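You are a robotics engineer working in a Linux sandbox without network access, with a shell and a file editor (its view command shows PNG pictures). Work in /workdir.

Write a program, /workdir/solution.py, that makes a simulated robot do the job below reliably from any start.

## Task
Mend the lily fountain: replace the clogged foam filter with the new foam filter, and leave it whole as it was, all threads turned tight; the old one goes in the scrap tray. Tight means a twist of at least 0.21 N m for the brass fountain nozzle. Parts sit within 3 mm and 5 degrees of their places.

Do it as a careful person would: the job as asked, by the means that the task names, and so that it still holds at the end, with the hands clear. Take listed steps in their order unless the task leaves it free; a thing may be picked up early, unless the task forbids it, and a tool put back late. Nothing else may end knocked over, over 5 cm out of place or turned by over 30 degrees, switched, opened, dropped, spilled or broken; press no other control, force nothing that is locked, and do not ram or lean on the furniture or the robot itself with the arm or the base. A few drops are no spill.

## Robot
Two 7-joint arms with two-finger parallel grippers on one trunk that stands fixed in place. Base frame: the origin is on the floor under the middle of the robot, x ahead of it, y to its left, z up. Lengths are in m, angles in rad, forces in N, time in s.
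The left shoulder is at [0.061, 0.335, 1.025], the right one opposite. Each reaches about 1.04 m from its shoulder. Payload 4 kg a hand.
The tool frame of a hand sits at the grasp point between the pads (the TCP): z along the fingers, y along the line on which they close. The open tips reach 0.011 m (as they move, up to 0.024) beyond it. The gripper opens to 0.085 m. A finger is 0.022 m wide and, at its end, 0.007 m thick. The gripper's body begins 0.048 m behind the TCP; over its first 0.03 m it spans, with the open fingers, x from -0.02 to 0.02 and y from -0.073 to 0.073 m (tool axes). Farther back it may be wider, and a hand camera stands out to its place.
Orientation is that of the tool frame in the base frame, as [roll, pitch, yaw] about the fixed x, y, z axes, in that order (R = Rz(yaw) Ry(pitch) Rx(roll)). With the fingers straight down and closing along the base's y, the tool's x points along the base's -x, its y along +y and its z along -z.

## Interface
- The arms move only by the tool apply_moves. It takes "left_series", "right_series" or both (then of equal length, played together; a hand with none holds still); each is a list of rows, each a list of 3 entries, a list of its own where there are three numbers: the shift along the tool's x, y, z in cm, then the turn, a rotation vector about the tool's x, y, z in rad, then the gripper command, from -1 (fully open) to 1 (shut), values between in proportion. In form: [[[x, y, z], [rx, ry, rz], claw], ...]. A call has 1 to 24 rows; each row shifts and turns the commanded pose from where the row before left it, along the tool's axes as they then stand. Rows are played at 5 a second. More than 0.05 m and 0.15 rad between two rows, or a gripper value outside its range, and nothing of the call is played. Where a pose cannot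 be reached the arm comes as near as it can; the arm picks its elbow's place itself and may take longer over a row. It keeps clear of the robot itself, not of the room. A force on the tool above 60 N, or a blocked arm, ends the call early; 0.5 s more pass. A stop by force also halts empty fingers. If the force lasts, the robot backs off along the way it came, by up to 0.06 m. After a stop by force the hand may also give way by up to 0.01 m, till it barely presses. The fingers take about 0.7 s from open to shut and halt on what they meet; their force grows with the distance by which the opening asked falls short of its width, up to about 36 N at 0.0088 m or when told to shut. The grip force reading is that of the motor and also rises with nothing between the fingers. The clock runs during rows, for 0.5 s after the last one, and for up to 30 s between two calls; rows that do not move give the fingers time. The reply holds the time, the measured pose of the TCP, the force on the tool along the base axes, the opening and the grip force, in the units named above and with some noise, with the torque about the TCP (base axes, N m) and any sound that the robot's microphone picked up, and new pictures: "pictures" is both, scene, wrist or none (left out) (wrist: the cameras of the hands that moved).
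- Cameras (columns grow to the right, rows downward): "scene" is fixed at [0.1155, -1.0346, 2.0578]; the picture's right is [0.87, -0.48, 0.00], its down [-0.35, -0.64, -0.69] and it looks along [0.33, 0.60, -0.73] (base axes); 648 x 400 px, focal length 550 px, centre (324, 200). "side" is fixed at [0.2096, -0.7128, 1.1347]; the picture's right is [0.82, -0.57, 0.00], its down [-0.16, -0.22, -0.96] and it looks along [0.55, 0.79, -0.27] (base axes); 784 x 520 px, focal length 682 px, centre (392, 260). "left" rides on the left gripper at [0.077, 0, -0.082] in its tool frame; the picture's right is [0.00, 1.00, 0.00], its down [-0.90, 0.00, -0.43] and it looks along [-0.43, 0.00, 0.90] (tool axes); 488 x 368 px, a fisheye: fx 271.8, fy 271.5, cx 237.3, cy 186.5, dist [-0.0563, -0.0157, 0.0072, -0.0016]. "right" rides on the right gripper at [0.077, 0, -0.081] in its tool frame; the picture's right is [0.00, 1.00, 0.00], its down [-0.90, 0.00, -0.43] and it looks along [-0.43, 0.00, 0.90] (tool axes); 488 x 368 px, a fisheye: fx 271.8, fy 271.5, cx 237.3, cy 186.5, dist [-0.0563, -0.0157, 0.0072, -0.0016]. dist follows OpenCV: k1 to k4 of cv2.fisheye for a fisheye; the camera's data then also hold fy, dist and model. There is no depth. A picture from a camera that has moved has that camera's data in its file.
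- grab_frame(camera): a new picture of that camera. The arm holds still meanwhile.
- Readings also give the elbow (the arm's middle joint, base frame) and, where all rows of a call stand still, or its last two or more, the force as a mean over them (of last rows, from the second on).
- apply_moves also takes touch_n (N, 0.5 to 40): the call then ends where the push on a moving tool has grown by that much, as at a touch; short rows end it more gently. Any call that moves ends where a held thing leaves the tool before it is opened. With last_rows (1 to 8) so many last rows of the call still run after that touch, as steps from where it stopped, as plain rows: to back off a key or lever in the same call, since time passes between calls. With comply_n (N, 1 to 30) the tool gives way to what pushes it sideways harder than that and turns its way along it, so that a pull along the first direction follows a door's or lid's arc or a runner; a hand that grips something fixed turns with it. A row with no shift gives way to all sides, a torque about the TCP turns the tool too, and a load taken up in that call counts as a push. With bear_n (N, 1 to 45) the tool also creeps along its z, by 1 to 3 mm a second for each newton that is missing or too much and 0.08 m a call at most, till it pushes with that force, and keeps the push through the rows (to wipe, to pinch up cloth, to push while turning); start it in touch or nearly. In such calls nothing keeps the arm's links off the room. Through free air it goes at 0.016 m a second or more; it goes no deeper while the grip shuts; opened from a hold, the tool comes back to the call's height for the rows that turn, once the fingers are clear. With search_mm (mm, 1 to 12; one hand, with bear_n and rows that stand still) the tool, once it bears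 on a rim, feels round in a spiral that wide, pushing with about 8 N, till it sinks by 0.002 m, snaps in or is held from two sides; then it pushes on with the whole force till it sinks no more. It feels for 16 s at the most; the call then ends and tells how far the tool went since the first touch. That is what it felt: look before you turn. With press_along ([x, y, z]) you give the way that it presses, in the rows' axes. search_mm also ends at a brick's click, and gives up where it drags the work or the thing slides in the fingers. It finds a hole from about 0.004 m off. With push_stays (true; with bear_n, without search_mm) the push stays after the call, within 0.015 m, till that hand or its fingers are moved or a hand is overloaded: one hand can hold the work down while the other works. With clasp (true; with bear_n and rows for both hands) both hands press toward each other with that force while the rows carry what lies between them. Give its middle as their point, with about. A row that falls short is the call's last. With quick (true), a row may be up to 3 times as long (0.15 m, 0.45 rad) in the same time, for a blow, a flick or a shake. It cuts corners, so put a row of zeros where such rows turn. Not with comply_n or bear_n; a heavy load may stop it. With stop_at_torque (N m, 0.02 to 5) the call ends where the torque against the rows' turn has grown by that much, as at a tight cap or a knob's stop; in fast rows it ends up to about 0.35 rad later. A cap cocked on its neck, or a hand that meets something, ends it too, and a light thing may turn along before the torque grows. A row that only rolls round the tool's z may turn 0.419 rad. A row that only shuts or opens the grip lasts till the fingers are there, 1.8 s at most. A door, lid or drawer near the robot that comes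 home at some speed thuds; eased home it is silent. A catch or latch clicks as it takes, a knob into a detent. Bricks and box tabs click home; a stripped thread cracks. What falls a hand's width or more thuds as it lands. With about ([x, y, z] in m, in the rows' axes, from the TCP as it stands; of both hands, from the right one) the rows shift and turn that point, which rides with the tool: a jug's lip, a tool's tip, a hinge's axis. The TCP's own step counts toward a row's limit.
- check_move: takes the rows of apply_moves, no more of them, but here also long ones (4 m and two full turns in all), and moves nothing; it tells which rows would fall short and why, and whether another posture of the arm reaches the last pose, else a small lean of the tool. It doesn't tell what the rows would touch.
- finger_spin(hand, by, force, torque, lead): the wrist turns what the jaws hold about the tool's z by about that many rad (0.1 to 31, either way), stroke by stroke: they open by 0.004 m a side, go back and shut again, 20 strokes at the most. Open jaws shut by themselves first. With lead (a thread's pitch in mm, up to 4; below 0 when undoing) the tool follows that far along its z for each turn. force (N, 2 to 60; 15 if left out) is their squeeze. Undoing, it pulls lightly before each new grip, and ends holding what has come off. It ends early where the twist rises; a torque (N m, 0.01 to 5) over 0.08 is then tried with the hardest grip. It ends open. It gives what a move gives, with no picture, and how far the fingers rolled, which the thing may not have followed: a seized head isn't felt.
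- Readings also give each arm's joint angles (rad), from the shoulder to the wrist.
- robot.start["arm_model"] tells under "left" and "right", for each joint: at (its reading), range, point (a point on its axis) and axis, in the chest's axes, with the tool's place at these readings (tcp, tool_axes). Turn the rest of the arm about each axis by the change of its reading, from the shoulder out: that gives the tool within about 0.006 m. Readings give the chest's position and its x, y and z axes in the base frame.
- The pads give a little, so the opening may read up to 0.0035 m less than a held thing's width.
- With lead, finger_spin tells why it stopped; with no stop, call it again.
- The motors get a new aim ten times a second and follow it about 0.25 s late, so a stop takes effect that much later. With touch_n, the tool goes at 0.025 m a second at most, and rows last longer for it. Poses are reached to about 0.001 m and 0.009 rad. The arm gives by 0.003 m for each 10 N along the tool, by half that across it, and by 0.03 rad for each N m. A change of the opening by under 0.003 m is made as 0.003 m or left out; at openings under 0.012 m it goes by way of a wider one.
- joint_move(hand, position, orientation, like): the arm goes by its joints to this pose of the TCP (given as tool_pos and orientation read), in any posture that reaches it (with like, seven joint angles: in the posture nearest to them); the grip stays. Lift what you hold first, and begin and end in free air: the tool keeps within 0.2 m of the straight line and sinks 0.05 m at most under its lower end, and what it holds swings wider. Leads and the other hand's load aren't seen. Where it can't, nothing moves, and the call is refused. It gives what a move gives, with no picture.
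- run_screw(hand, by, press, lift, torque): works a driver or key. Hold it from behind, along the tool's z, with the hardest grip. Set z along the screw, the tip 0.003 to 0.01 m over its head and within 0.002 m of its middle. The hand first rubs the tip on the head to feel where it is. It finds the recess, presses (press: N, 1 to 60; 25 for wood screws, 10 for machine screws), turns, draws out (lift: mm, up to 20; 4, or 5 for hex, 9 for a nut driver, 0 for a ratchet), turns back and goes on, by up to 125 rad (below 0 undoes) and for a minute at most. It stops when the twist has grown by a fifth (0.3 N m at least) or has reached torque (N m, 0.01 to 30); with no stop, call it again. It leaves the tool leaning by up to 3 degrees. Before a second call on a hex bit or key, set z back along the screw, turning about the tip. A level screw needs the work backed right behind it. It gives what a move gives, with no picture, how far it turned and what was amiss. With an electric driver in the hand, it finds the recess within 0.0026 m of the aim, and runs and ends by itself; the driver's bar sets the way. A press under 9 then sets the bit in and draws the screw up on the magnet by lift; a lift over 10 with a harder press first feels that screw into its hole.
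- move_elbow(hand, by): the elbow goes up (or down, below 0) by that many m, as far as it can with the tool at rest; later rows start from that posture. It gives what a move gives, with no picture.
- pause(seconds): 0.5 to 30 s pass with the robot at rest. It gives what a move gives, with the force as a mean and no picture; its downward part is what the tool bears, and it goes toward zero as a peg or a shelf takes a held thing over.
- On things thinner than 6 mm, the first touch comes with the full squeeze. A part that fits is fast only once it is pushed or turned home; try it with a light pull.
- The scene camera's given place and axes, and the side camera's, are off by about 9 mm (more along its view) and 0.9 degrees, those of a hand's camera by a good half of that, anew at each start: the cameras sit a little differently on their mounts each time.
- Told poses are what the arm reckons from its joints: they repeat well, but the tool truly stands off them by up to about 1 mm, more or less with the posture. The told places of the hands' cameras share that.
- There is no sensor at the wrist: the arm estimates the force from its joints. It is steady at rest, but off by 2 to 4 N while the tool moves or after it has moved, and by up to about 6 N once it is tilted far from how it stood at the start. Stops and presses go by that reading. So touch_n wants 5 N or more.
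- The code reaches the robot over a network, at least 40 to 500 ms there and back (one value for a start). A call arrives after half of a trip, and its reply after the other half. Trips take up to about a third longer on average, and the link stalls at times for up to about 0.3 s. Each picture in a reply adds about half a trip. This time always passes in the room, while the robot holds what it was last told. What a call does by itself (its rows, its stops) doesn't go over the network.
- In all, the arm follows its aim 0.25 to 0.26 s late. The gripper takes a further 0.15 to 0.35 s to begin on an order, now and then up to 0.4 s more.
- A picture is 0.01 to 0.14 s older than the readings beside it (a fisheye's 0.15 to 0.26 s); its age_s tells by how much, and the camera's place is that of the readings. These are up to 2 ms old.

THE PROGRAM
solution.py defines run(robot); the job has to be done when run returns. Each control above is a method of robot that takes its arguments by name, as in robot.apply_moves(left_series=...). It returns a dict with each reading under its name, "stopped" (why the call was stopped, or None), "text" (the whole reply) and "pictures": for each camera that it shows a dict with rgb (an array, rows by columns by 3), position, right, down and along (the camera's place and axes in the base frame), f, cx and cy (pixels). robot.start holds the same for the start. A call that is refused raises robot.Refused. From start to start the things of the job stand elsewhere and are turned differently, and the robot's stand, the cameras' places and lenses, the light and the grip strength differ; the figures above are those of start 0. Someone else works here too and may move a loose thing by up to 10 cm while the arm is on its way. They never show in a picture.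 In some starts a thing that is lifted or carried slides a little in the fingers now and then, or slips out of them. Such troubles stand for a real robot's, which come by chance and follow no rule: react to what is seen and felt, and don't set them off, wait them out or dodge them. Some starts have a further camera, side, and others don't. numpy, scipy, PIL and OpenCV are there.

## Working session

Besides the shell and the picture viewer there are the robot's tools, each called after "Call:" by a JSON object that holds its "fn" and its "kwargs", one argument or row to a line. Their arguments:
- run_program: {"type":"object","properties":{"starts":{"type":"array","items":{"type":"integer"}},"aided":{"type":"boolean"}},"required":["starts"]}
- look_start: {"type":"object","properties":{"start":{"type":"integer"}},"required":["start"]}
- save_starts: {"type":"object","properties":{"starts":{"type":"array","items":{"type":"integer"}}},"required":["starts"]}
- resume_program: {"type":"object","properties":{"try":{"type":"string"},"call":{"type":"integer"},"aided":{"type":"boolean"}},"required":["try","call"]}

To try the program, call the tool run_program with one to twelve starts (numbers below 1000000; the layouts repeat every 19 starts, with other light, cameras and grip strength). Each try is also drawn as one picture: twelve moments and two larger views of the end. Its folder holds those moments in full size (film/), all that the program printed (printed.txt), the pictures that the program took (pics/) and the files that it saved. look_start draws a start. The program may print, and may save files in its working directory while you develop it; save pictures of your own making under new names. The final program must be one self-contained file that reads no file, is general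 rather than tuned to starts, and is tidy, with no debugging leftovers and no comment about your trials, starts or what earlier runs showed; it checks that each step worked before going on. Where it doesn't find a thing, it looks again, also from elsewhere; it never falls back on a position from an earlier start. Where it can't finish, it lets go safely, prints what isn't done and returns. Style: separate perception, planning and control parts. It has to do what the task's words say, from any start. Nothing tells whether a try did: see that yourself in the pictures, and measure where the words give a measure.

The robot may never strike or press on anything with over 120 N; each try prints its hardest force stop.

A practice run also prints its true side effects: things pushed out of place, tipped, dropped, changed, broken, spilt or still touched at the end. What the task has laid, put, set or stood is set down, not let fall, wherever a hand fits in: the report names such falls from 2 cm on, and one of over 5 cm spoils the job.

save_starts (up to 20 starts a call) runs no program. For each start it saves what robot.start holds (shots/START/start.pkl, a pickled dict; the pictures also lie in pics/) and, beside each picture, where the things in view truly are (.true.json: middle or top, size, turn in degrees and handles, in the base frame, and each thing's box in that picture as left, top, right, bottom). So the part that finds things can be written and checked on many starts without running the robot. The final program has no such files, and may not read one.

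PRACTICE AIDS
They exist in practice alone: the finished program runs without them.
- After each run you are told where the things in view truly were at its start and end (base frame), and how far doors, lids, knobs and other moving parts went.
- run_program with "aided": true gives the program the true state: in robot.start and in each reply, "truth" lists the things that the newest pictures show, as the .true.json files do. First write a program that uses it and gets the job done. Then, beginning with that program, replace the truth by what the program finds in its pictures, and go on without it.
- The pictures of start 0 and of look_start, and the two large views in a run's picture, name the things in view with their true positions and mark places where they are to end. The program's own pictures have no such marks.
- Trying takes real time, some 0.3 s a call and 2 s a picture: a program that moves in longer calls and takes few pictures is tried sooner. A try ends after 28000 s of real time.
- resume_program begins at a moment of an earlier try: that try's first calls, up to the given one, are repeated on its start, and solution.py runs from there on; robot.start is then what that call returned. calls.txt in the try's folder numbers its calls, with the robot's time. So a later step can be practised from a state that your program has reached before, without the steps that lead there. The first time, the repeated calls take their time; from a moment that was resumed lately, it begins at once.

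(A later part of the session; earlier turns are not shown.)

```bash
cd /workdir; cat src/02b_table.py src/03_planning.py
```

```text
CELL, CORNER, CELLS = 0.0025, np.array([0.1, -0.8]), (480, 720)    # a grid over the table; rows go along x
GRID = CORNER + CELL * np.dstack(np.indices(CELLS))


def cell_of(points):
    return tuple(np.clip(np.round((points[..., i] - CORNER[i]) / CELL).astype(int), 0, CELLS[i] - 1) for i in (0, 1))


def grid_points(height):
    return np.dstack([GRID, np.full(CELLS, height)])


def distances(point):
    """How far each cell is from a point, on the level."""
    return np.hypot(GRID[..., 0] - point[0], GRID[..., 1] - point[1])


def disc(radius):
    size = 2 * round(radius / CELL) + 1
    return cv2.getStructuringElement(cv2.MORPH_ELLIPSE, (size, size))


def slopes(image):
    """How fast an image changes from row to row and from column to column."""
    return [cv2.Sobel(image, cv2.CV_32F, *order) / 8 for order in ((0, 1), (1, 0))]


def bare_table(views, foot):
    """The grid cells where the smooth, pale surface on which the fountain stands is seen."""
    points = grid_points(foot[2])
    around = abs(distances(foot) - 0.18) < 0.05
    bare = np.zeros(CELLS, bool)
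    for view in views:
        a, b, brightness, _ = view.chroma
        smooth = np.hypot(*slopes(np.log(view.image))).mean(2) < 0.022
        pale = (np.hypot(a, b) < 0.13) & (brightness > 0.55) & ~view.hidden
        _, regions = cv2.connectedComponents(cv2.erode((smooth & pale).astype("u1"), np.ones((3, 3))), connectivity=4)
        uv = view.project(points)
        regions = cv2.remap(regions.astype("f4"), uv.astype("f4"), None, cv2.INTER_NEAREST).astype(int) * view.sees(uv)
        counts = np.bincount(regions[around & (regions > 0)], minlength=1)
        if counts.max() > 0.22 * around.sum():
            bare |= regions == counts.argmax()
    return cv2.morphologyEx(bare.astype("u1"), cv2.MORPH_CLOSE, disc(0.015)) > 0


def tray_places(bare, foot):
    """Points of the grid where a thing of the tray's size is surrounded by bare table."""
    ring = (disc(0.115) - np.pad(disc(0.09), round(0.025 / CELL))).astype("f4")
    surrounded = cv2.filter2D(bare.astype("f4"), -1, ring / ring.sum()) > 0.5
    return grid_points(foot[2])[surrounded & ~bare & (distances(foot) > BASIN.radius + TRAY[1] / 2)]


def find_tray(views, places):
    """The tray's pose, by the upper and lower edges of its four walls, or None. Its middle is at one of the places."""
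    if not len(places):
        return None
    table = places[0, 2]
    maps = []
    for view, height in itertools.product(views, (TRAY_FLOOR / 2, TRAY[2])):
        uv = view.project(grid_points(table + height))
        maps.append((*slopes(np.log(sample(view.image.mean(2), uv))), view.sees(uv)))
    along = np.linspace(-0.4, 0.4, 8)[:, None]
    best, best_score = None, 0.25
    for turn in np.arange(0, math.pi, math.pi / 36):
        walls = []
        for k in range(4):
            out, lengthwise = heading(turn + k * math.pi / 2), heading(turn + (k + 1) * math.pi / 2)
            cells = cell_of(places[:, None] + (TRAY[k % 2] / 2 - 0.0015) * out + TRAY[1 - k % 2] * along * lengthwise)
            total = count = 0
            for by_x, by_y, seen in maps:
                slope = np.stack([by_x[cells], by_y[cells]], -1)
                edge = np.clip((abs(slope @ out[:2]) - 2 * abs(slope @ lengthwise[:2])) / 0.06, 0, 1)
                total, count = total + (edge * seen[cells]).sum(1), count + seen[cells].sum(1)
            walls.append(total / np.maximum(count, len(along)))
        scores = np.sort(walls, axis=0).T @ [0.35, 0.3, 0.2, 0.15]    # the faintest wall counts most
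        if scores.max() > best_score:
            best, best_score = Pose(places[scores.argmax()], rot(turn * UP)), scores.max()
    return best


def likely_middles(views, shape, table, ground):
    """Points over the ground to which patches of a shape's colour lead, those on which most views agree first."""
    points = crossings(views, shape.colour)
    for view in views:
        points += [view.pose.p + ray * (table + shape.height / 2 - view.pose.p[2]) / ray[2]
                   for ray in view.patches(shape.colour) if ray[2] < -0.25]
    points = [point for point in points if ground[cell_of(point)] and -0.015 < point[2] - table < 0.21]
    middles = []
    for point in sorted(points, key=lambda point: -sum(norm(point - other) < 0.012 for other in points)):
        if all(norm(point - middle) > 0.018 for middle in middles):
            middles.append(point)
    return middles


def find_part(views, part, table, ground):
    """The likely poses of a loose part, however it lies, each with the share of its outline that fits; the best first.

    Only places over the given ground count, which rules out the drawings on the leaflet.
    """
    shape = part.shape
    turns = [np.eye(3), rot([math.pi, 0, 0])] + [rot(math.pi / 2 * heading(k * math.pi / 4)) for k in range(8)]

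    def lowest(pose):
        return pose.apply(shape.points)[:, 2].min() - table

    def merit(result):
        """A squat part's outline is much the same at two leans and either way up, so the usual stance is favoured."""
        pose, support = result
        return support + 0.04 * (abs(pose.R[2, 2]) > 0.99) + 0.06 * (pose.R[2, 2] > 0) + 20 * min(lowest(pose) + 0.003, 0)

    def ranked(fits):
        return sorted(((pose, support) for pose, support in fits if ground[cell_of(pose.p)] and -0.008 < lowest(pose) < 0.18),
                      key=merit, reverse=True)

    fits = []
    for middle in likely_middles(views, shape, table, ground)[:5]:
        rough = ranked(fit(views, shape, Pose(middle - shape.height / 2 * turn[:, 2], turn), 0.01, 0.3, spans=(14, 8, 4)) for turn in turns)
        fits += ranked(fit_lobes(views, shape, pose, 0.005, 0.2) for pose, _ in rough[:3])[:1]
    found = []
    for pose, support in ranked(fits):
        if part in (OLD, NEW) and pose.lean > math.pi / 2:    # a filter's two ends are alike
            pose = pose @ Pose(shape.height * UP, rot([math.pi, 0, 0]))
        if all(norm(pose.p - other.p) > 0.05 for other, _ in found):
            found.append((pose, support))
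    return found


def find_basin(views, near, reach):
    """The foot of the basin within reach of a point on the table, or None."""
    steps = np.arange(-reach, reach + 1e-6, 0.03)
    fits = [fit(views, BASIN, Pose(near + (x, y, 0)), (0.02, 0.02, 0)) for x in steps for y in steps]
    pose, support = max(fits, key=lambda result: result[1])
    return pose.p if support > 0.25 else None


# ----------------------------------------------------------------------------------- planning

HOVER = 0.06 * UP
CLUTTER_HEIGHT = 0.25    # taken for whatever stands on the table and is no part of the job
USUAL_SWING = 0.45       # of the hand from the outward azimuth: it keeps the wrist clear of its limits
# Ways to look at a thing: the hand's swing, and the ray from the camera to the thing in the tool frame.
STRAIGHT_ON = (USUAL_SWING, (-0.2, 0, 1))
ALL_ROUND = [(USUAL_SWING, (-0.25, -0.45, 1)), (USUAL_SWING, (-0.25, 0.45, 1)), (USUAL_SWING, (0.05, 0, 1)), (2.8, (-0.25, 0, 1))]


def footprint(points):
    """The outline on the grid of a convex body with these points."""
    return cv2.convexHull(np.c_[cell_of(points)[::-1]].astype("i4"))


def height_map(things, table):
    """How high over the table these shapes, each with its pose, reach on each cell."""
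    layers = [np.zeros(CELLS)]
    for shape, pose in things:
        if shape.hollow is not None and pose.lean < 0.2:
            layers.append(np.interp(distances(pose.p), *shape.hollow, right=-1) + pose.p[2] - table)
        else:
            layers += [cv2.fillConvexPoly(np.zeros(CELLS), footprint(points), points[:, 2].max() - table)
                       for points in map(pose.apply, shape.pieces)]
    return np.max(layers, axis=0).astype("f4")


class Site:
    """What is known of the table and the things on it."""

    def __init__(self, foot, homes, bare):
        self.foot = foot                # the middle of the basin's underside
        self.homes = homes              # each part's pose on the fountain, from the foot
        self.stack = list(FOUND)        # the parts on the pipe
        self.loose = {}                 # the poses of the parts lying about; None where it isn't known
        self.tray = None
        self.top = np.zeros(CELLS, "u1")
        cv2.fillConvexPoly(self.top, cv2.convexHull(cv2.findNonZero(bare.astype("u1"))), 1)
        self.ground = bare.copy()       # the cells on which the job's things may stand
        self.explain(foot, BASIN.radius)

    @property
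    def table(self):
        return self.foot[2]

    def explain(self, middle, radius):
        """Marks the table under a known thing and its shadow as ground."""
        self.ground |= (distances(middle) < radius + 0.035) & (self.top > 0)

    def open_table(self):
        """The cells on which a part may be found: all of the top but the large things that are no part of the job."""
        large = cv2.morphologyEx((~self.ground).astype("u1"), cv2.MORPH_OPEN, disc(0.06)) * cv2.erode(self.top, disc(0.015))
        return (self.top > 0) & (cv2.dilate(large, disc(0.04)) == 0)

    def home(self, part):
        return self.homes[part].moved(self.foot)

    def seat(self, part):
        """A part's pose on the fountain, true to the pipe's axis."""
        return Pose(self.foot + part.seat * UP, rot(bearing(self.homes[part].R[:, 0]) * UP))

    def in_tray(self, part):
        pose = self.loose.get(part)
        if pose is None or self.tray is None:
            return False
        points = self.tray.inverse().apply(pose.apply(part.shape.points))
        return (abs(points[:, :2]) < np.array(TRAY[:2]) / 2).all() and points[:, 2].min() < TRAY_FLOOR + 0.005

    def stands(self, part):
        """Whether a loose part stands upright on the table itself."""
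        pose = self.loose[part]
        return pose is not None and pose.lean < 0.1 and abs(pose.p[2] - self.table) < 0.004

    def from_pipe(self, part, pose):
        """How far a part's middle is from the pipe's axis."""
        return norm(flat(pose.on_axis(part.shape.height / 2) - self.foot))

    def record(self, part, pose):
        """Books a part where it has been seen."""
        if norm(pose.p - self.foot - part.seat * UP) < (0.008 if part is NOZZLE else 0.004) and pose.lean < 0.12:
            self.loose.pop(part, None)
            self.stack.append(part)
        elif pose.lean < 0.15 and abs(pose.p[2] - self.table) < 0.005:
            self.loose[part] = Pose(flat(pose.p) + self.table * UP, rot(bearing(pose.R[:, 0]) * UP))
            self.explain(pose.p, part.shape.radius)
        else:
            self.loose[part] = pose

    def lose(self, part):
        """Books a part's place as unknown."""
        self.stack = [other for other in self.stack if other is not part]
        self.loose[part] = None

    def loose_heights(self, without=None):
        """The height over the table of the loose parts on each cell."""
        things = [(part.shape, pose) for part, pose in self.loose.items() if pose is not None and part is not without]
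        return height_map(things, self.table)

    def heights(self, without=None):
        """The height over the table of all that stands on each cell."""
        fountain = [(BASIN, Pose(self.foot))] + [(part.shape, self.home(part)) for part in self.stack]
        layers = [CLUTTER_HEIGHT * cv2.morphologyEx(self.top * ~self.ground, cv2.MORPH_OPEN, disc(0.02)),
                  height_map(fountain, self.table), self.loose_heights(without)]
        if self.tray is not None:
            rim = footprint(self.tray.apply(np.array([(x / 2, y / 2, 0) for x in (-1, 1) for y in (-1, 1)]) * TRAY))
            layers.append(cv2.polylines(cv2.fillConvexPoly(np.zeros(CELLS), rim, TRAY_FLOOR), [rim], True, TRAY[2]))
        return np.max(layers, axis=0).astype("f4")

    def relief(self, margin, without=None):
        """The heights in the base frame, with everything widened by a margin."""
        return cv2.dilate(self.heights(without), disc(margin)) + self.table


@lru_cache
def hand_points(opening):
    """Points all over the hand's surface, in the tool frame."""
    points = []
    for low, high in [*finger_boxes(opening), *HAND_BODY]:
        lattice = np.array(list(itertools.product(*(np.linspace(a, b, 2 + int(abs(b - a) / 0.009)) for a, b in zip(low, high)))))
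        points.append(lattice[((lattice == low) | (lattice == high)).any(1)])
    return np.vstack(points)


def loaded_points(part, held):
    return np.vstack([hand_points(part.width), held.apply(part.shape.points)])


def gap(relief, hand, points):
    """How far the lowest of these points on the hand is over the relief."""
    points = hand.pose.apply(points)
    return (points[:, 2] - relief[cell_of(points)]).min()


def wrist_of(hand):
    return hand.p - WRIST_TO_TCP * hand.pose.R[:, 2] - SHOULDER


def ceiling(hand):
    """The greatest height at which the stretched arm holds the hand like this."""
    wrist = wrist_of(hand)
    return hand.p[2] - wrist[2] + math.sqrt(max(0.733 ** 2 - norm(flat(wrist)) ** 2, 0))


def reachable(hand, spare=1.0):
    """Whether the arm holds this pose with room to spare at its joints; with spare 0, whether it just does."""
    wrist = wrist_of(hand)
    distance, swing = norm(wrist), hand.azimuth - outward(hand.p)
    most_swing = 4.4 if abs(hand.tilt) > 0.3 else 6.2
    if not (0.27 + 0.02 * spare < distance < 0.734 - 0.012 * spare and -0.2 + 0.3 * spare < swing < most_swing - 0.4 * spare):
        return False
    line = wrist / distance
    rise = (UP - line * line[2]) / norm(UP - line * line[2])
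    along = (UPPER_ARM ** 2 + distance ** 2 - FOREARM ** 2) / (2 * distance)
    elbow = along * line + math.sqrt(UPPER_ARM ** 2 - along ** 2) * rise
    bend = math.acos(np.clip((wrist - elbow) @ hand.pose.R[:, 2] / FOREARM, -1, 1))
    return bend < 2.0 - 0.3 * spare and norm(flat(elbow)) > 0.06 * spare and flat(elbow) @ wrist > 0


def workable(hand, relief, points):
    """Whether the hand can come straight down to this pose."""
    return reachable(hand) and reachable(hand.moved(HOVER)) and gap(relief, hand, points) > 0.001


def route(site, start, goal, points, clearance):
    """A low way between two poses: up, across over whatever is between them, and down. None if out of reach.

    Where the arm can't lift the hand high enough on the direct line, the hand swings first or last,
    or goes round by the robot's side.
    """
    wide, narrow = site.relief(clearance), site.relief(0.003)
    between = start.toward(goal, 0.5)
    for stations in ([], [replace(start, azimuth=goal.azimuth)], [replace(goal, azimuth=start.azimuth)],
                     [between.moved(-0.15 * heading(outward(between.p)))]):
        line = [start]
        for a, b in zip([start, *stations], [*stations, goal]):
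            count = 1 + int(max(norm(b.p - a.p) / 0.02, abs(b.azimuth - a.azimuth) / 0.1, abs(b.tilt - a.tilt) / 0.1))
            line += [a.toward(b, (k + 1) / count) for k in range(count)]
        heights = ndimage.maximum_filter1d([hand.p[2] + clearance - gap(wide, hand, points) for hand in line], 3)
        heights = np.minimum(np.maximum.accumulate(heights), np.maximum.accumulate(heights[::-1])[::-1])
        way = [hand.moved((min(max(height, hand.p[2]), ceiling(hand)) - hand.p[2]) * UP) for hand, height in zip(line, heights)]
        if all(gap(narrow, hand, points) >= 0 and reachable(hand, 0.0) for hand in way[1:-1]):
            return [*way, goal]
    return None


def straightened(way):
    """The way without the poses that lie close to the straight line between their neighbours."""
    first, last = way[0], way[-1]
    if len(way) < 3:
        return way
    line = last.p - first.p
    offsets = [norm(hand.p - first.p - line * np.clip((hand.p - first.p) @ line / (line @ line + 1e-12), 0, 1)) for hand in way]
    if max(offsets) < 0.002 and abs(last.azimuth - first.azimuth) + abs(last.tilt - first.tilt) < 0.25:
        return [first, last]
    k = int(np.argmax(offsets)) if max(offsets) >= 0.002 else len(way) // 2
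    return straightened(way[:k + 1])[:-1] + straightened(way[k:])


def swings(point, most=4.0):
    """Azimuths for the hand at a point, the most comfortable first."""
    return sorted(outward(point) + np.arange(0.2, most, 0.25), key=lambda a: abs(a - outward(point) - USUAL_SWING))


def gripping(part, pose, azimuth, tilt=None, hold=None, depth=None):
    """The hand that holds a part across its axis; by default in the grip with which it goes onto the pipe."""
    hand = Hand(pose.on_axis(hold or part.hold), azimuth, part.tilt if tilt is None else tilt)
    return hand.moved(-(depth or part.depth) * hand.pose.R[:, 2])


def held_by(hand, part, pose):
    """A part's pose in the tool frame once the flat pads have shut on it and pressed it into line."""
    held = hand.pose.inverse() @ pose
    axis = held.R[:, 2]
    wanted = axis * ((0, 1, 0) if by_ends(held) else (1, 0, 1))
    middle = held.on_axis(part.shape.height / 2 if by_ends(held) else part.hold)
    turn = Rotation.align_vectors([wanted / norm(wanted)], [axis])[0].as_rotvec()
    held = held.turned(turn, middle).moved([0, -middle[1], 0])
    if part.shape.lobed or by_ends(held):
        return held
    return Pose(held.p, np.c_[np.cross([0, 1, 0], held.R[:, 2]), [0, 1, 0], held.R[:, 2]])


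def by_ends(held):
    return abs(held.R[1, 2]) > 0.7


def upright_tilt(held):
    """The hand's tilt at which the held part is upright."""
    return math.atan2(-held.R[0, 2], -held.R[2, 2])


def fit_for_pipe(part, held):
    """Whether a part is held well enough to go onto the pipe."""
    return not by_ends(held) and abs(upright_tilt(held) - part.tilt) < 0.12 and norm(held.on_axis(part.hold) - part.depth * UP) < 0.006


def placing(part, held, spot, azimuth, tilt):
    """The hand that rests the held part on a spot."""
    hand = Hand(np.zeros(3), azimuth, tilt)
    pose = hand.pose @ held
    return hand.moved(spot - flat(pose.on_axis(part.shape.height / 2)) - hand.pose.apply(loaded_points(part, held))[:, 2].min() * UP)


def working_grip(site, part):
    """The hand that takes a standing part in the grip for the pipe, or None."""
    if not site.stands(part):
        return None
    relief, pose = site.relief(0.005, part), site.loose[part]
    hands = (gripping(part, pose, azimuth) for azimuth in swings(pose.p))
    return next((hand for hand in hands if workable(hand, relief, hand_points(part.opening))), None)


def pipe_grip(site, part):
    """The hand that takes a part off the pipe, turned clear of whatever has fallen beside it."""
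    relief = cv2.dilate(site.loose_heights(), disc(0.005)) + site.table
    hands = [gripping(part, site.seat(part), azimuth) for azimuth in swings(site.foot)]
    return next((hand for hand in hands if reachable(hand, 0.0) and gap(relief, hand, hand_points(part.opening)) > 0.001), hands[0])


def any_grips(site, part, pose):
    """All ways to take a part as it lies, the most upright hands first. A nozzle that lies can be taken by its ends."""
    relief, along = site.relief(0.003, part), bearing(pose.R[:, 2])
    own = pose.apply(part.shape.points[np.hypot(*part.shape.points[:, :2].T) > part.opening / 2])
    boxes = np.sort(np.vstack([finger_boxes(part.opening), HAND_BODY]), axis=1)
    holds = [(part.hold + higher, part.depth + farther) for higher, farther in ((0, 0), (0, 0.003), (0.003, 0.003))]
    azimuths = swings(pose.p, 5.8) if pose.lean < 0.2 else [along + k * math.pi for k in range(-1, 4)]
    kinds = [list(itertools.product(azimuths, holds))]
    if part is NOZZLE and abs(pose.lean - math.pi / 2) < 0.6:
        kinds.append([(azimuth + math.pi / 2, (part.shape.height / 2, depth)) for azimuth in azimuths for depth in (0.012, 0.017)])
    for kind, tilt in itertools.product(kinds, sorted(np.arange(-0.91, 0.8, 0.13), key=abs)):
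        for azimuth, (hold, depth) in kind:
            hand = gripping(part, pose, azimuth, tilt, hold, depth)
            if workable(hand, relief, hand_points(part.opening)) and workable(hand, relief, hand_points(part.width)):
                inside = hand.pose.inverse().apply(own)[:, None]
                if not ((inside > boxes[:, 0]) & (inside < boxes[:, 1])).all(2).any():
                    yield hand


def can_rest(part, held, tilt):
    """Whether the held part gets down to the table at this tilt before the hand does, or all but."""
    pose = placing(part, held, np.zeros(3), 0.0, tilt).pose @ held
    return abs(tilt) < 0.95 and pose.apply(part.shape.points)[:, 2].min() < 0.0025


def can_stand(part, held):
    return not by_ends(held) and can_rest(part, held, upright_tilt(held))


def resting_tilt(part, held):
    """The hand's tilt for setting the held part down: standing if the grip allows it, else lying."""
    if by_ends(held):
        return 0.0
    tilt = upright_tilt(held)
    return tilt if can_stand(part, held) else tilt - math.copysign(math.pi / 2, tilt)


def righting_grip(site, part, pose):
    """A grip from which a part can be stood upright, or None."""
    return next((hand for hand in any_grips(site, part, pose) if can_stand(part, held_by(hand, part, pose))), None)


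def rescue_grip(site, part):
    """A grip from which a part can be stood upright, else one from which it can be laid down better, or None."""
    pose = site.loose[part]
    grips = ((hand, held_by(hand, part, pose)) for hand in any_grips(site, part, pose) if not part.shape.lobed)
    return righting_grip(site, part, pose) or next((hand for hand, held in grips if can_rest(part, held, resting_tilt(part, held))), None)


def free_spots(site, part):
    """Spots on the table with room for a part, out of the way of the hand's later work."""
    free = (site.ground & (site.heights(part) == 0)).astype("u1")
    later = [gripping(OLD, site.home(OLD), outward(site.foot) + USUAL_SWING)]
    if site.tray is not None and not site.in_tray(OLD):
        later.append(gripping(OLD, site.tray, outward(site.tray.p) + USUAL_SWING))
    if NEW in site.loose and part is not NEW:
        later.append(working_grip(site, NEW))
    for hand in filter(None, later):
        points = hand.pose.apply(hand_points(OLD.opening))
        free[cell_of(points[points[:, 2] < site.table + part.shape.height + 0.015])] = 0
    room = cv2.distanceTransform(free, cv2.DIST_L2, 5) * CELL
    return grid_points(site.table)[::8, ::8][room[::8, ::8] > max(part.shape.radius + 0.025, 0.05)]


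def resting_place(site, part, held, start):
    """The hand that sets the held part down near by, where it can be taken again. None if there is no room.

    The part is stood upright if the grip allows it, and else laid so that a next grip does.
    """
    upright, tilt = can_stand(part, held), resting_tilt(part, held)
    relief, load = site.relief(0.012, part), loaded_points(part, held)
    steep = abs(tilt) < 0.3

    def effort(choice):
        spot, azimuth = choice
        awkward = 0.01 * abs(azimuth - start.azimuth) if steep else 0.1 * abs(azimuth - outward(spot) - USUAL_SWING)
        remote = 3 * max(norm(flat(spot - SHOULDER)) - 0.76, 0)
        return norm(flat(spot - start.p)) + norm(spot - site.foot) + awkward + remote

    for spot, azimuth in sorted(((spot, a) for spot in free_spots(site, part) for a in swings(spot, 5.8)), key=effort):
        hand = placing(part, held, spot, azimuth, tilt)
        if not workable(hand, relief, hand_points(part.opening)):
            continue
        pose = hand.pose @ held
        if upright:
            again = any(workable(gripping(part, pose, a), relief, hand_points(part.opening)) for a in swings(spot, 1.0))
        else:
            again = abs(wrap(bearing(-pose.R[:, 2]) - outward(spot) - USUAL_SWING)) < 0.3 and righting_grip(site, part, pose)
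        if again and route(site, start, hand.moved(HOVER), load, 0.015):
            return hand
    return None


def viewpoint(site, target, distance, sight, points):
    """A hand that has the target in a given sight, from as steeply as can be, or None."""
    relief, (swing, ray) = site.relief(0.02), sight
    for tilt, stretch in itertools.product((0.1, 0.3, 0.5, 0.75), (1.0, 1.3)):
        hand = Hand(target, outward(target) + swing, tilt)
        hand = hand.moved(-hand.pose.R @ (CAMERA + stretch * distance * np.array(ray) / norm(ray)))
        if reachable(hand) and gap(relief, hand, points) > 0.02:
            return hand
    return None
```

```bash
cd /workdir; cat src/04_control.py
```

```text
# ------------------------------------------------------------------------------------ control

READY = Hand(np.array([0.46, 0.12, 1.09]), 0.0, 0.1)
READY_JOINTS = [0.1, 0.4, -0.5, 1.35, 0.2, 1.4, 2.5]
RIGHT_HAND_ASIDE = np.array([0.30, -0.45, 1.12])
OVERVIEWS = [Hand(p, outward(p) + swing, 0.15) for p, swing in
             ((np.array([0.50, 0.36, 1.08]), 0.2), (np.array([0.49, 0.12, 1.09]), 0.45), (np.array([0.45, -0.12, 1.08]), 0.7))]
WOUND = 2.7    # how far the last joint is turned either way in a stroke on the thread
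MOST_ROWS = 24
SLIPPED, TWISTED = "left the tool", "rose to the torque"    # how the robot words these two stops


def rows_between(start, goal, claw, step):
    """Rows for apply_moves that lead straight from one pose to another."""
    turn = rotvec(start.R.T @ goal.R)
    count = max(1, math.ceil(max(norm(goal.p - start.p) / step, norm(turn) / 0.13)))
    return [[((start.R @ rot(turn * k / count)).T @ (goal.p - start.p) * 100 / count).tolist(), (turn / count).tolist(), claw]
            for k in range(count)]


def tool_pose(reading, side):
    return Pose(np.array(reading[side + "_tool_pos"]), Rotation.from_euler("xyz", reading[side + "_orientation"]).as_matrix())


class Arm:
    """The left arm. Moves return why they were stopped, if they were, and raise Lost if the held part slips out."""

    def __init__(self, robot):
        self.robot, self.reading, self.claw = robot, robot.start, -1.0

    @property
    def pose(self):
        return tool_pose(self.reading, "left")

    @property
    def opening(self):
        return self.reading["left_gripper_width"]

    @property
    def feels_load(self):
        return self.reading["left_grip_force"] > 0.7 and self.opening > 0.004

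    @property
    def joints(self):
        return self.reading["left_joint angles"]

    @property
    def hand(self):
        pose, joints = self.pose, self.joints
        wound = outward(pose.p) + 2.6 - joints[6] - joints[4] * math.cos(joints[5])
        azimuth = wound + wrap(bearing(pose.R[:, 1]) - math.pi / 2 - wound)
        return Hand(pose.p, azimuth, math.atan2(pose.R[:, 2] @ heading(azimuth), -pose.R[2, 2]))

    def note(self, reply):
        self.reading, stopped = reply, reply["stopped"] or ""
        if SLIPPED in stopped and not self.feels_load:
            raise Lost("the part has left the fingers")
        return stopped

    def play(self, rows, **options):
        for first in range(0, len(rows), MOST_ROWS):
            stopped = self.note(self.robot.apply_moves(left_series=rows[first:first + MOST_ROWS], **options))
            if stopped:
                return stopped
        return ""

    def wait(self, seconds):
        self.note(self.robot.pause(seconds=seconds))

    def follow(self, hands, step=0.035, **options):
        poses = [self.pose] + [hand.pose for hand in hands]
        return self.play([row for a, b in zip(poses, poses[1:]) for row in rows_between(a, b, self.claw, step)], **options)

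    def shift(self, vector, step=0.02, **options):
        return self.play(rows_between(self.pose, self.pose.moved(vector), self.claw, step), **options)

    def is_at(self, hand, distance=0.006, angle=0.05):
        return norm(self.pose.p - hand.p) < distance and norm(rotvec(self.pose.R.T @ hand.pose.R)) < angle

    def creep(self, hand):
        """Goes to a pose close to things; it draws back up from an unforeseen touch."""
        if self.follow([hand], step=0.015, touch_n=12):
            self.shift(HOVER)
            raise Failure("something is in the way of the hand")

    def settle(self, hand):
        """Goes to a pose close by and works off what the arm falls short of it."""
        for _ in range(5):
            if self.is_at(hand, 0.0006, 0.008):
                break
            self.creep(self.hand.toward(hand, 0.8) if self.is_at(hand, 0.002) else hand)
        if not self.is_at(hand, 0.003):
            raise Failure("the hand doesn't get to its place")

    def lower(self, height, force, step=0.004):
        """Goes straight down to this height of the TCP, or to a touch before it."""
        return self.shift((height - self.pose.p[2]) * UP, step, touch_n=force)

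    def lift(self, height, force, step=0.004):
        """Goes straight up to this height of the TCP. Returns False where something holds it back."""
        self.shift((height - self.pose.p[2]) * UP, step, touch_n=force)
        return self.pose.p[2] > height - 0.002

    def feel_for_hole(self):
        self.play([[[0, 0, 0], [0, 0, 0], self.claw]] * 4, bear_n=6, search_mm=4, press_along=(self.pose.R.T @ -UP).tolist())

    def grip(self, opening):
        claw = float(np.clip(1 - 2 * opening / FULL_OPENING, -1, 1))
        if claw != self.claw:
            self.claw = claw
            self.play([[[0, 0, 0], [0, 0, 0], claw]])

    def roll(self, angle, lead=0.0, step=0.41, **options):
        """Turns about the tool's z and follows a thread of this lead."""
        count = max(1, math.ceil(abs(angle) / step))
        return self.play([[[0, 0, 100 * lead * angle / count / (2 * math.pi)], [0, 0, angle / count], self.claw]] * count, **options)

    def wind(self, reading, **options):
        return self.roll(reading - self.joints[6], **options)

    def spin(self, **options):
        self.claw = None    # finger_spin works the fingers by itself
        return self.note(self.robot.finger_spin(hand="left", **options))

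    def unwind(self):
        """Draws the hand up and back, and brings the arm into its usual posture from there."""
        hand = self.hand
        high = hand.moved(max(min(READY.p[2], ceiling(hand)) - hand.p[2], 0.0) * UP)
        self.follow([high, replace(hand, p=flat(SHOULDER) + 0.45 * heading(outward(hand.p)) + READY.p[2] * UP)])
        orientation = Rotation.from_matrix(READY.pose.R).as_euler("xyz").tolist()
        try:
            self.note(self.robot.joint_move(hand="left", position=READY.p.tolist(), orientation=orientation, like=READY_JOINTS))
        except self.robot.Refused as refusal:
            raise Failure(f"the arm doesn't get back into its usual posture ({refusal})") from refusal

    def move_other_aside(self):
        pose = tool_pose(self.reading, "right")
        self.note(self.robot.apply_moves(right_series=rows_between(pose, Pose(RIGHT_HAND_ASIDE, pose.R), -1.0, 0.045)))


class Worker:
    """Looks at things, carries them and sets them down, and keeps the site up to date."""

    def __init__(self, robot):
        self.robot, self.arm = robot, Arm(robot)
        self.mount, self.white, self.site = np.zeros(6), None, None
        self.part = self.held = None    # the part in the fingers and its pose in the tool frame
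        self.bias = None                # where the camera sees the held part, from where it is

    # Moving about

    def body(self):
        return loaded_points(self.part, self.held) if self.part else hand_points(round(self.arm.opening, 3))

    def travel(self, goal):
        """Goes to a pose over whatever is in the way; by way of the usual posture if the joints run out."""
        arm = self.arm
        for _ in range(3):
            way = route(self.site, arm.hand, goal, self.body(), 0.015 if self.part else 0.025)
            stopped = arm.follow(straightened(way), step=0.02 if self.part else 0.03) if way else ""
            if way and arm.is_at(goal):
                return
            if self.part and SLIPPED in stopped:
                self.check_load()
                continue
            arm.unwind()
            if "force" in stopped:
                raise Failure("the hand has met something on its way")
        raise Failure("the arm doesn't reach its goal")

    # Looking

    def look(self):
        self.arm.wait(0.5)
        picture = self.robot.grab_frame(camera="left")["pictures"]["left"]
        if self.white is None:
            self.white = table_white(picture["rgb"])
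        return View(picture, self.arm.pose, self.arm.opening, self.white, self.mount)

    def look_past_load(self, view=None):
        view = view or self.look()
        if self.part:
            view.hide((view.tool @ self.held).apply(self.part.shape.points))
        return view

    def look_at(self, target, distance, sights):
        views = []
        for sight in sights:
            hand = viewpoint(self.site, target, distance, sight, self.body())
            if hand is not None:
                self.travel(hand)
                views.append(self.look_past_load())
        return views

    def overview(self, shift=np.zeros(3)):
        views = []
        for hand in OVERVIEWS:
            if self.site:
                self.travel(hand.moved(shift))
            else:
                self.arm.follow([hand.moved(shift)], step=0.045)
            views.append(self.look_past_load())
        return views

    def calibrate(self, views, foot, poses):
        for _ in range(2):
            self.mount, foot, poses, support = calibrate(views, self.mount, foot, poses)
            for view in views:
                view.remount(self.mount)
        return foot, poses, support

    def take_stock(self):
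        """Looks over the table again: follows the fountain and books the parts that have moved as lost."""
        site, views = self.site, self.overview()
        foot = find_basin(views, site.foot, 0.12)
        if foot is None:
            raise Failure("the fountain isn't to be seen")
        if norm(foot - site.foot) > 0.005:
            site.foot = foot
        for part in [part for part in site.loose if site.stands(part)]:
            if fit(views, part.shape, site.loose[part], (0.004, 0.004, 0))[1] < 0.25:
                site.lose(part)

    def fountain_stayed(self, view):
        """Checks the fountain's place in a close view and follows it if it has moved."""
        pose, support = fit([view], BASIN, Pose(self.site.foot), (0.005, 0.005, 0))
        if support < 0.2:
            self.take_stock()
            return False
        if norm(pose.p - self.site.foot) > 0.003:
            self.site.foot = pose.p
            return False
        return True

    def locate_tray(self):
        """Finds the tray from close by; from high up first, if it isn't where it was last seen."""
        site = self.site
        points = grid_points(site.table)
        for attempt in range(3):
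            if site.tray is None or attempt:
                views = self.overview()
                if site.tray is None or attempt > 1:
                    places = tray_places(bare_table(views, site.foot), site.foot)
                else:
                    places = points[distances(site.tray.p) < 0.13][::3]
                site.tray = find_tray(views, places) or site.tray
            if site.tray is not None:
                tray = find_tray(self.look_at(site.tray.p, 0.27, [STRAIGHT_ON]), points[distances(site.tray.p) < 0.03])
                if tray is not None and norm(tray.p - site.tray.p) < 0.015:
                    site.tray = tray
                    site.explain(tray.p, math.hypot(*TRAY[:2]) / 2)
                    return
        raise Failure("the scrap tray isn't to be seen")

    def inspect(self, part, guess):
        """Looks at a loose part from all round. Returns its pose, or None if it isn't there."""
        site, middle = self.site, guess.on_axis(part.shape.height / 2)
        views = self.look_at(middle, 0.17 + 2 * part.shape.radius, ALL_ROUND)
        found = find_part(views, part, site.table, site.open_table() & (distances(middle) < 0.07)) if len(views) > 1 else []
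        return next((pose for pose, support in found if support > 0.4), None)

    def search(self, part):
        """Looks for a part whose place isn't known: all over the table, then into the fountain. Returns whether it was found."""
        site = self.site
        for looks in (self.overview, lambda: self.look_at(site.foot + 0.06 * UP, 0.25, ALL_ROUND)):
            for guess, support in find_part(looks(), part, site.table, site.open_table())[:2]:
                pose = self.inspect(part, guess) if support > 0.18 else None
                if pose is not None:
                    site.record(part, pose)
                    return True
        return False

    def still_there(self, part):
        """Fits a loose part anew from where the hand is. One that lies askew may be hidden from here, and is given the benefit."""
        site = self.site
        stands = site.stands(part)
        shift, lean = ((0.01, 0.01, 0), 0) if stands else ((0.004, 0.004, 0.0005), (0.03, 0.03, 0.1))
        pose, support = fit_lobes([self.look()], part.shape, site.loose[part], shift, lean, trust=0.15)
        if support > 0.45:
            site.loose[part] = pose
        elif stands:
            site.lose(part)
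        return site.loose[part] is not None

    def check_load(self):
        """Makes sure that the part is still held and sees how it lies in the fingers now. Returns the view.

        How far off squashed foam is can't be told from its size; only changes from the first look count.
        """
        view, part = self.look(), self.part
        expected = self.held @ self.bias if self.bias else self.held
        shape = part.shape.squashed(self.arm.opening + 0.001) if part.soft else part.shape
        seen, support = fit_held(view, part, shape, expected)
        if not self.arm.feels_load and (support < 0.5 or norm(seen.p - expected.p) > 0.005):
            raise Lost("the part isn't in the fingers")
        if support > 0.3:
            self.bias = self.bias or self.held.inverse() @ seen
            self.held = seen @ self.bias.inverse()
        return view

    # Taking and setting down

    def close_on(self, part, pose):
        """Shuts the fingers on a part and takes it off the site's books."""
        self.part, self.bias = part, None if part.soft else Pose(np.zeros(3))
        self.site.loose.pop(part, None)
        self.arm.grip(part.squeeze)
        self.held = held_by(self.arm.hand, part, pose)

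    def clear_height(self):
        """The height of the TCP at which the held part is just off the pipe."""
        lowest = (self.arm.pose @ self.held).apply(self.part.shape.points)[:, 2].min()
        return self.arm.pose.p[2] + self.site.table + PIPE_TOP + 0.008 - lowest

    def lift_off_pipe(self):
        arm, part = self.arm, self.part
        low, clear = arm.pose.p[2], self.clear_height()
        if not any(arm.lift(clear, force, 0.005) for force in (12, 20)):
            arm.lower(low, 12)
            self.site.record(part, self.let_go())
            raise Failure(f"the {part.name} sticks on the pipe")

    def let_go(self):
        """Opens the fingers a little. Returns the pose in which the part was left."""
        pose, width = self.arm.pose @ self.held, max(self.arm.opening, self.part.width)
        self.part = self.held = None
        self.arm.grip(width + 0.009)
        return pose

    def pick_up(self, part, hand):
        """Takes a loose part in the planned grip. Returns False if it has moved too far for that."""
        site, arm = self.site, self.arm
        planned = site.loose[part]
        arm.grip(part.opening)
        self.travel(hand.moved(HOVER))
        for above in (True, False):
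            if not self.still_there(part) or norm(site.loose[part].p - planned.p) > 0.008:
                arm.shift((hand.p + HOVER - arm.pose.p)[2] * UP)
                return False
            aim = hand.moved(flat(site.loose[part].on_axis(part.hold) - planned.on_axis(part.hold)))
            if above:
                arm.creep(aim.moved(HOVER / 2))
                arm.lower(aim.p[2], 7)
                if arm.pose.p[2] > aim.p[2] + 0.008:
                    arm.shift(HOVER)
                    site.lose(part)
                    raise Failure(f"the fingers don't get round the {part.name}")
            elif norm(flat(aim.p - arm.pose.p)) > 0.001:
                arm.shift(flat(aim.p - arm.pose.p), 0.003)
        self.close_on(part, site.loose[part])
        if site.from_pipe(part, planned) < 0.015:
            self.lift_off_pipe()
        else:
            arm.shift(0.015 * UP, 0.008)
        self.check_load()
        return True

    def set_down(self, hand):
        """Rests the held part where this hand would, lets go and sees that it stays."""
        site, arm, part = self.site, self.arm, self.part
        planned = hand.pose @ self.held
        spot = flat(planned.on_axis(part.shape.height / 2)) + hand.pose.apply(self.body())[:, 2].min() * UP
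        self.travel(hand.moved(HOVER))
        self.check_load()
        tilt = upright_tilt(self.held)
        level = planned.lean < 0.3 and abs(tilt - hand.tilt) < 0.4 and can_stand(part, self.held)
        hand = placing(part, self.held, spot, hand.azimuth, tilt if level else hand.tilt)
        arm.creep(hand.moved(0.01 * UP))
        for force in (5, 8):
            arm.lower(hand.p[2] - (0.0015 if part.soft else 0.004), force, 0.003)
            if arm.pose.p[2] < hand.p[2] + 0.004:
                break
        else:
            arm.shift(HOVER)
            raise Failure(f"something is in the way of the {part.name}")
        pose = self.let_go()
        arm.shift(HOVER)
        pose, support = fit_lobes([self.look()], part.shape, pose, (0.004, 0.004, 0.001), 0.05, trust=0.1)
        site.record(part, pose) if support > 0.45 else site.lose(part)

    def park(self):
        hand = resting_place(self.site, self.part, self.held, self.arm.hand)
        if hand is None:
            raise Failure(f"there is no room for the {self.part.name}")
        self.set_down(hand)

    def rescue(self, part):
        """Takes a part as it lies and sets it down better. Returns False if the hand can't get at it."""
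        hand = rescue_grip(self.site, part)
        if hand is not None and self.pick_up(part, hand):
            self.park()
        return hand is not None
```

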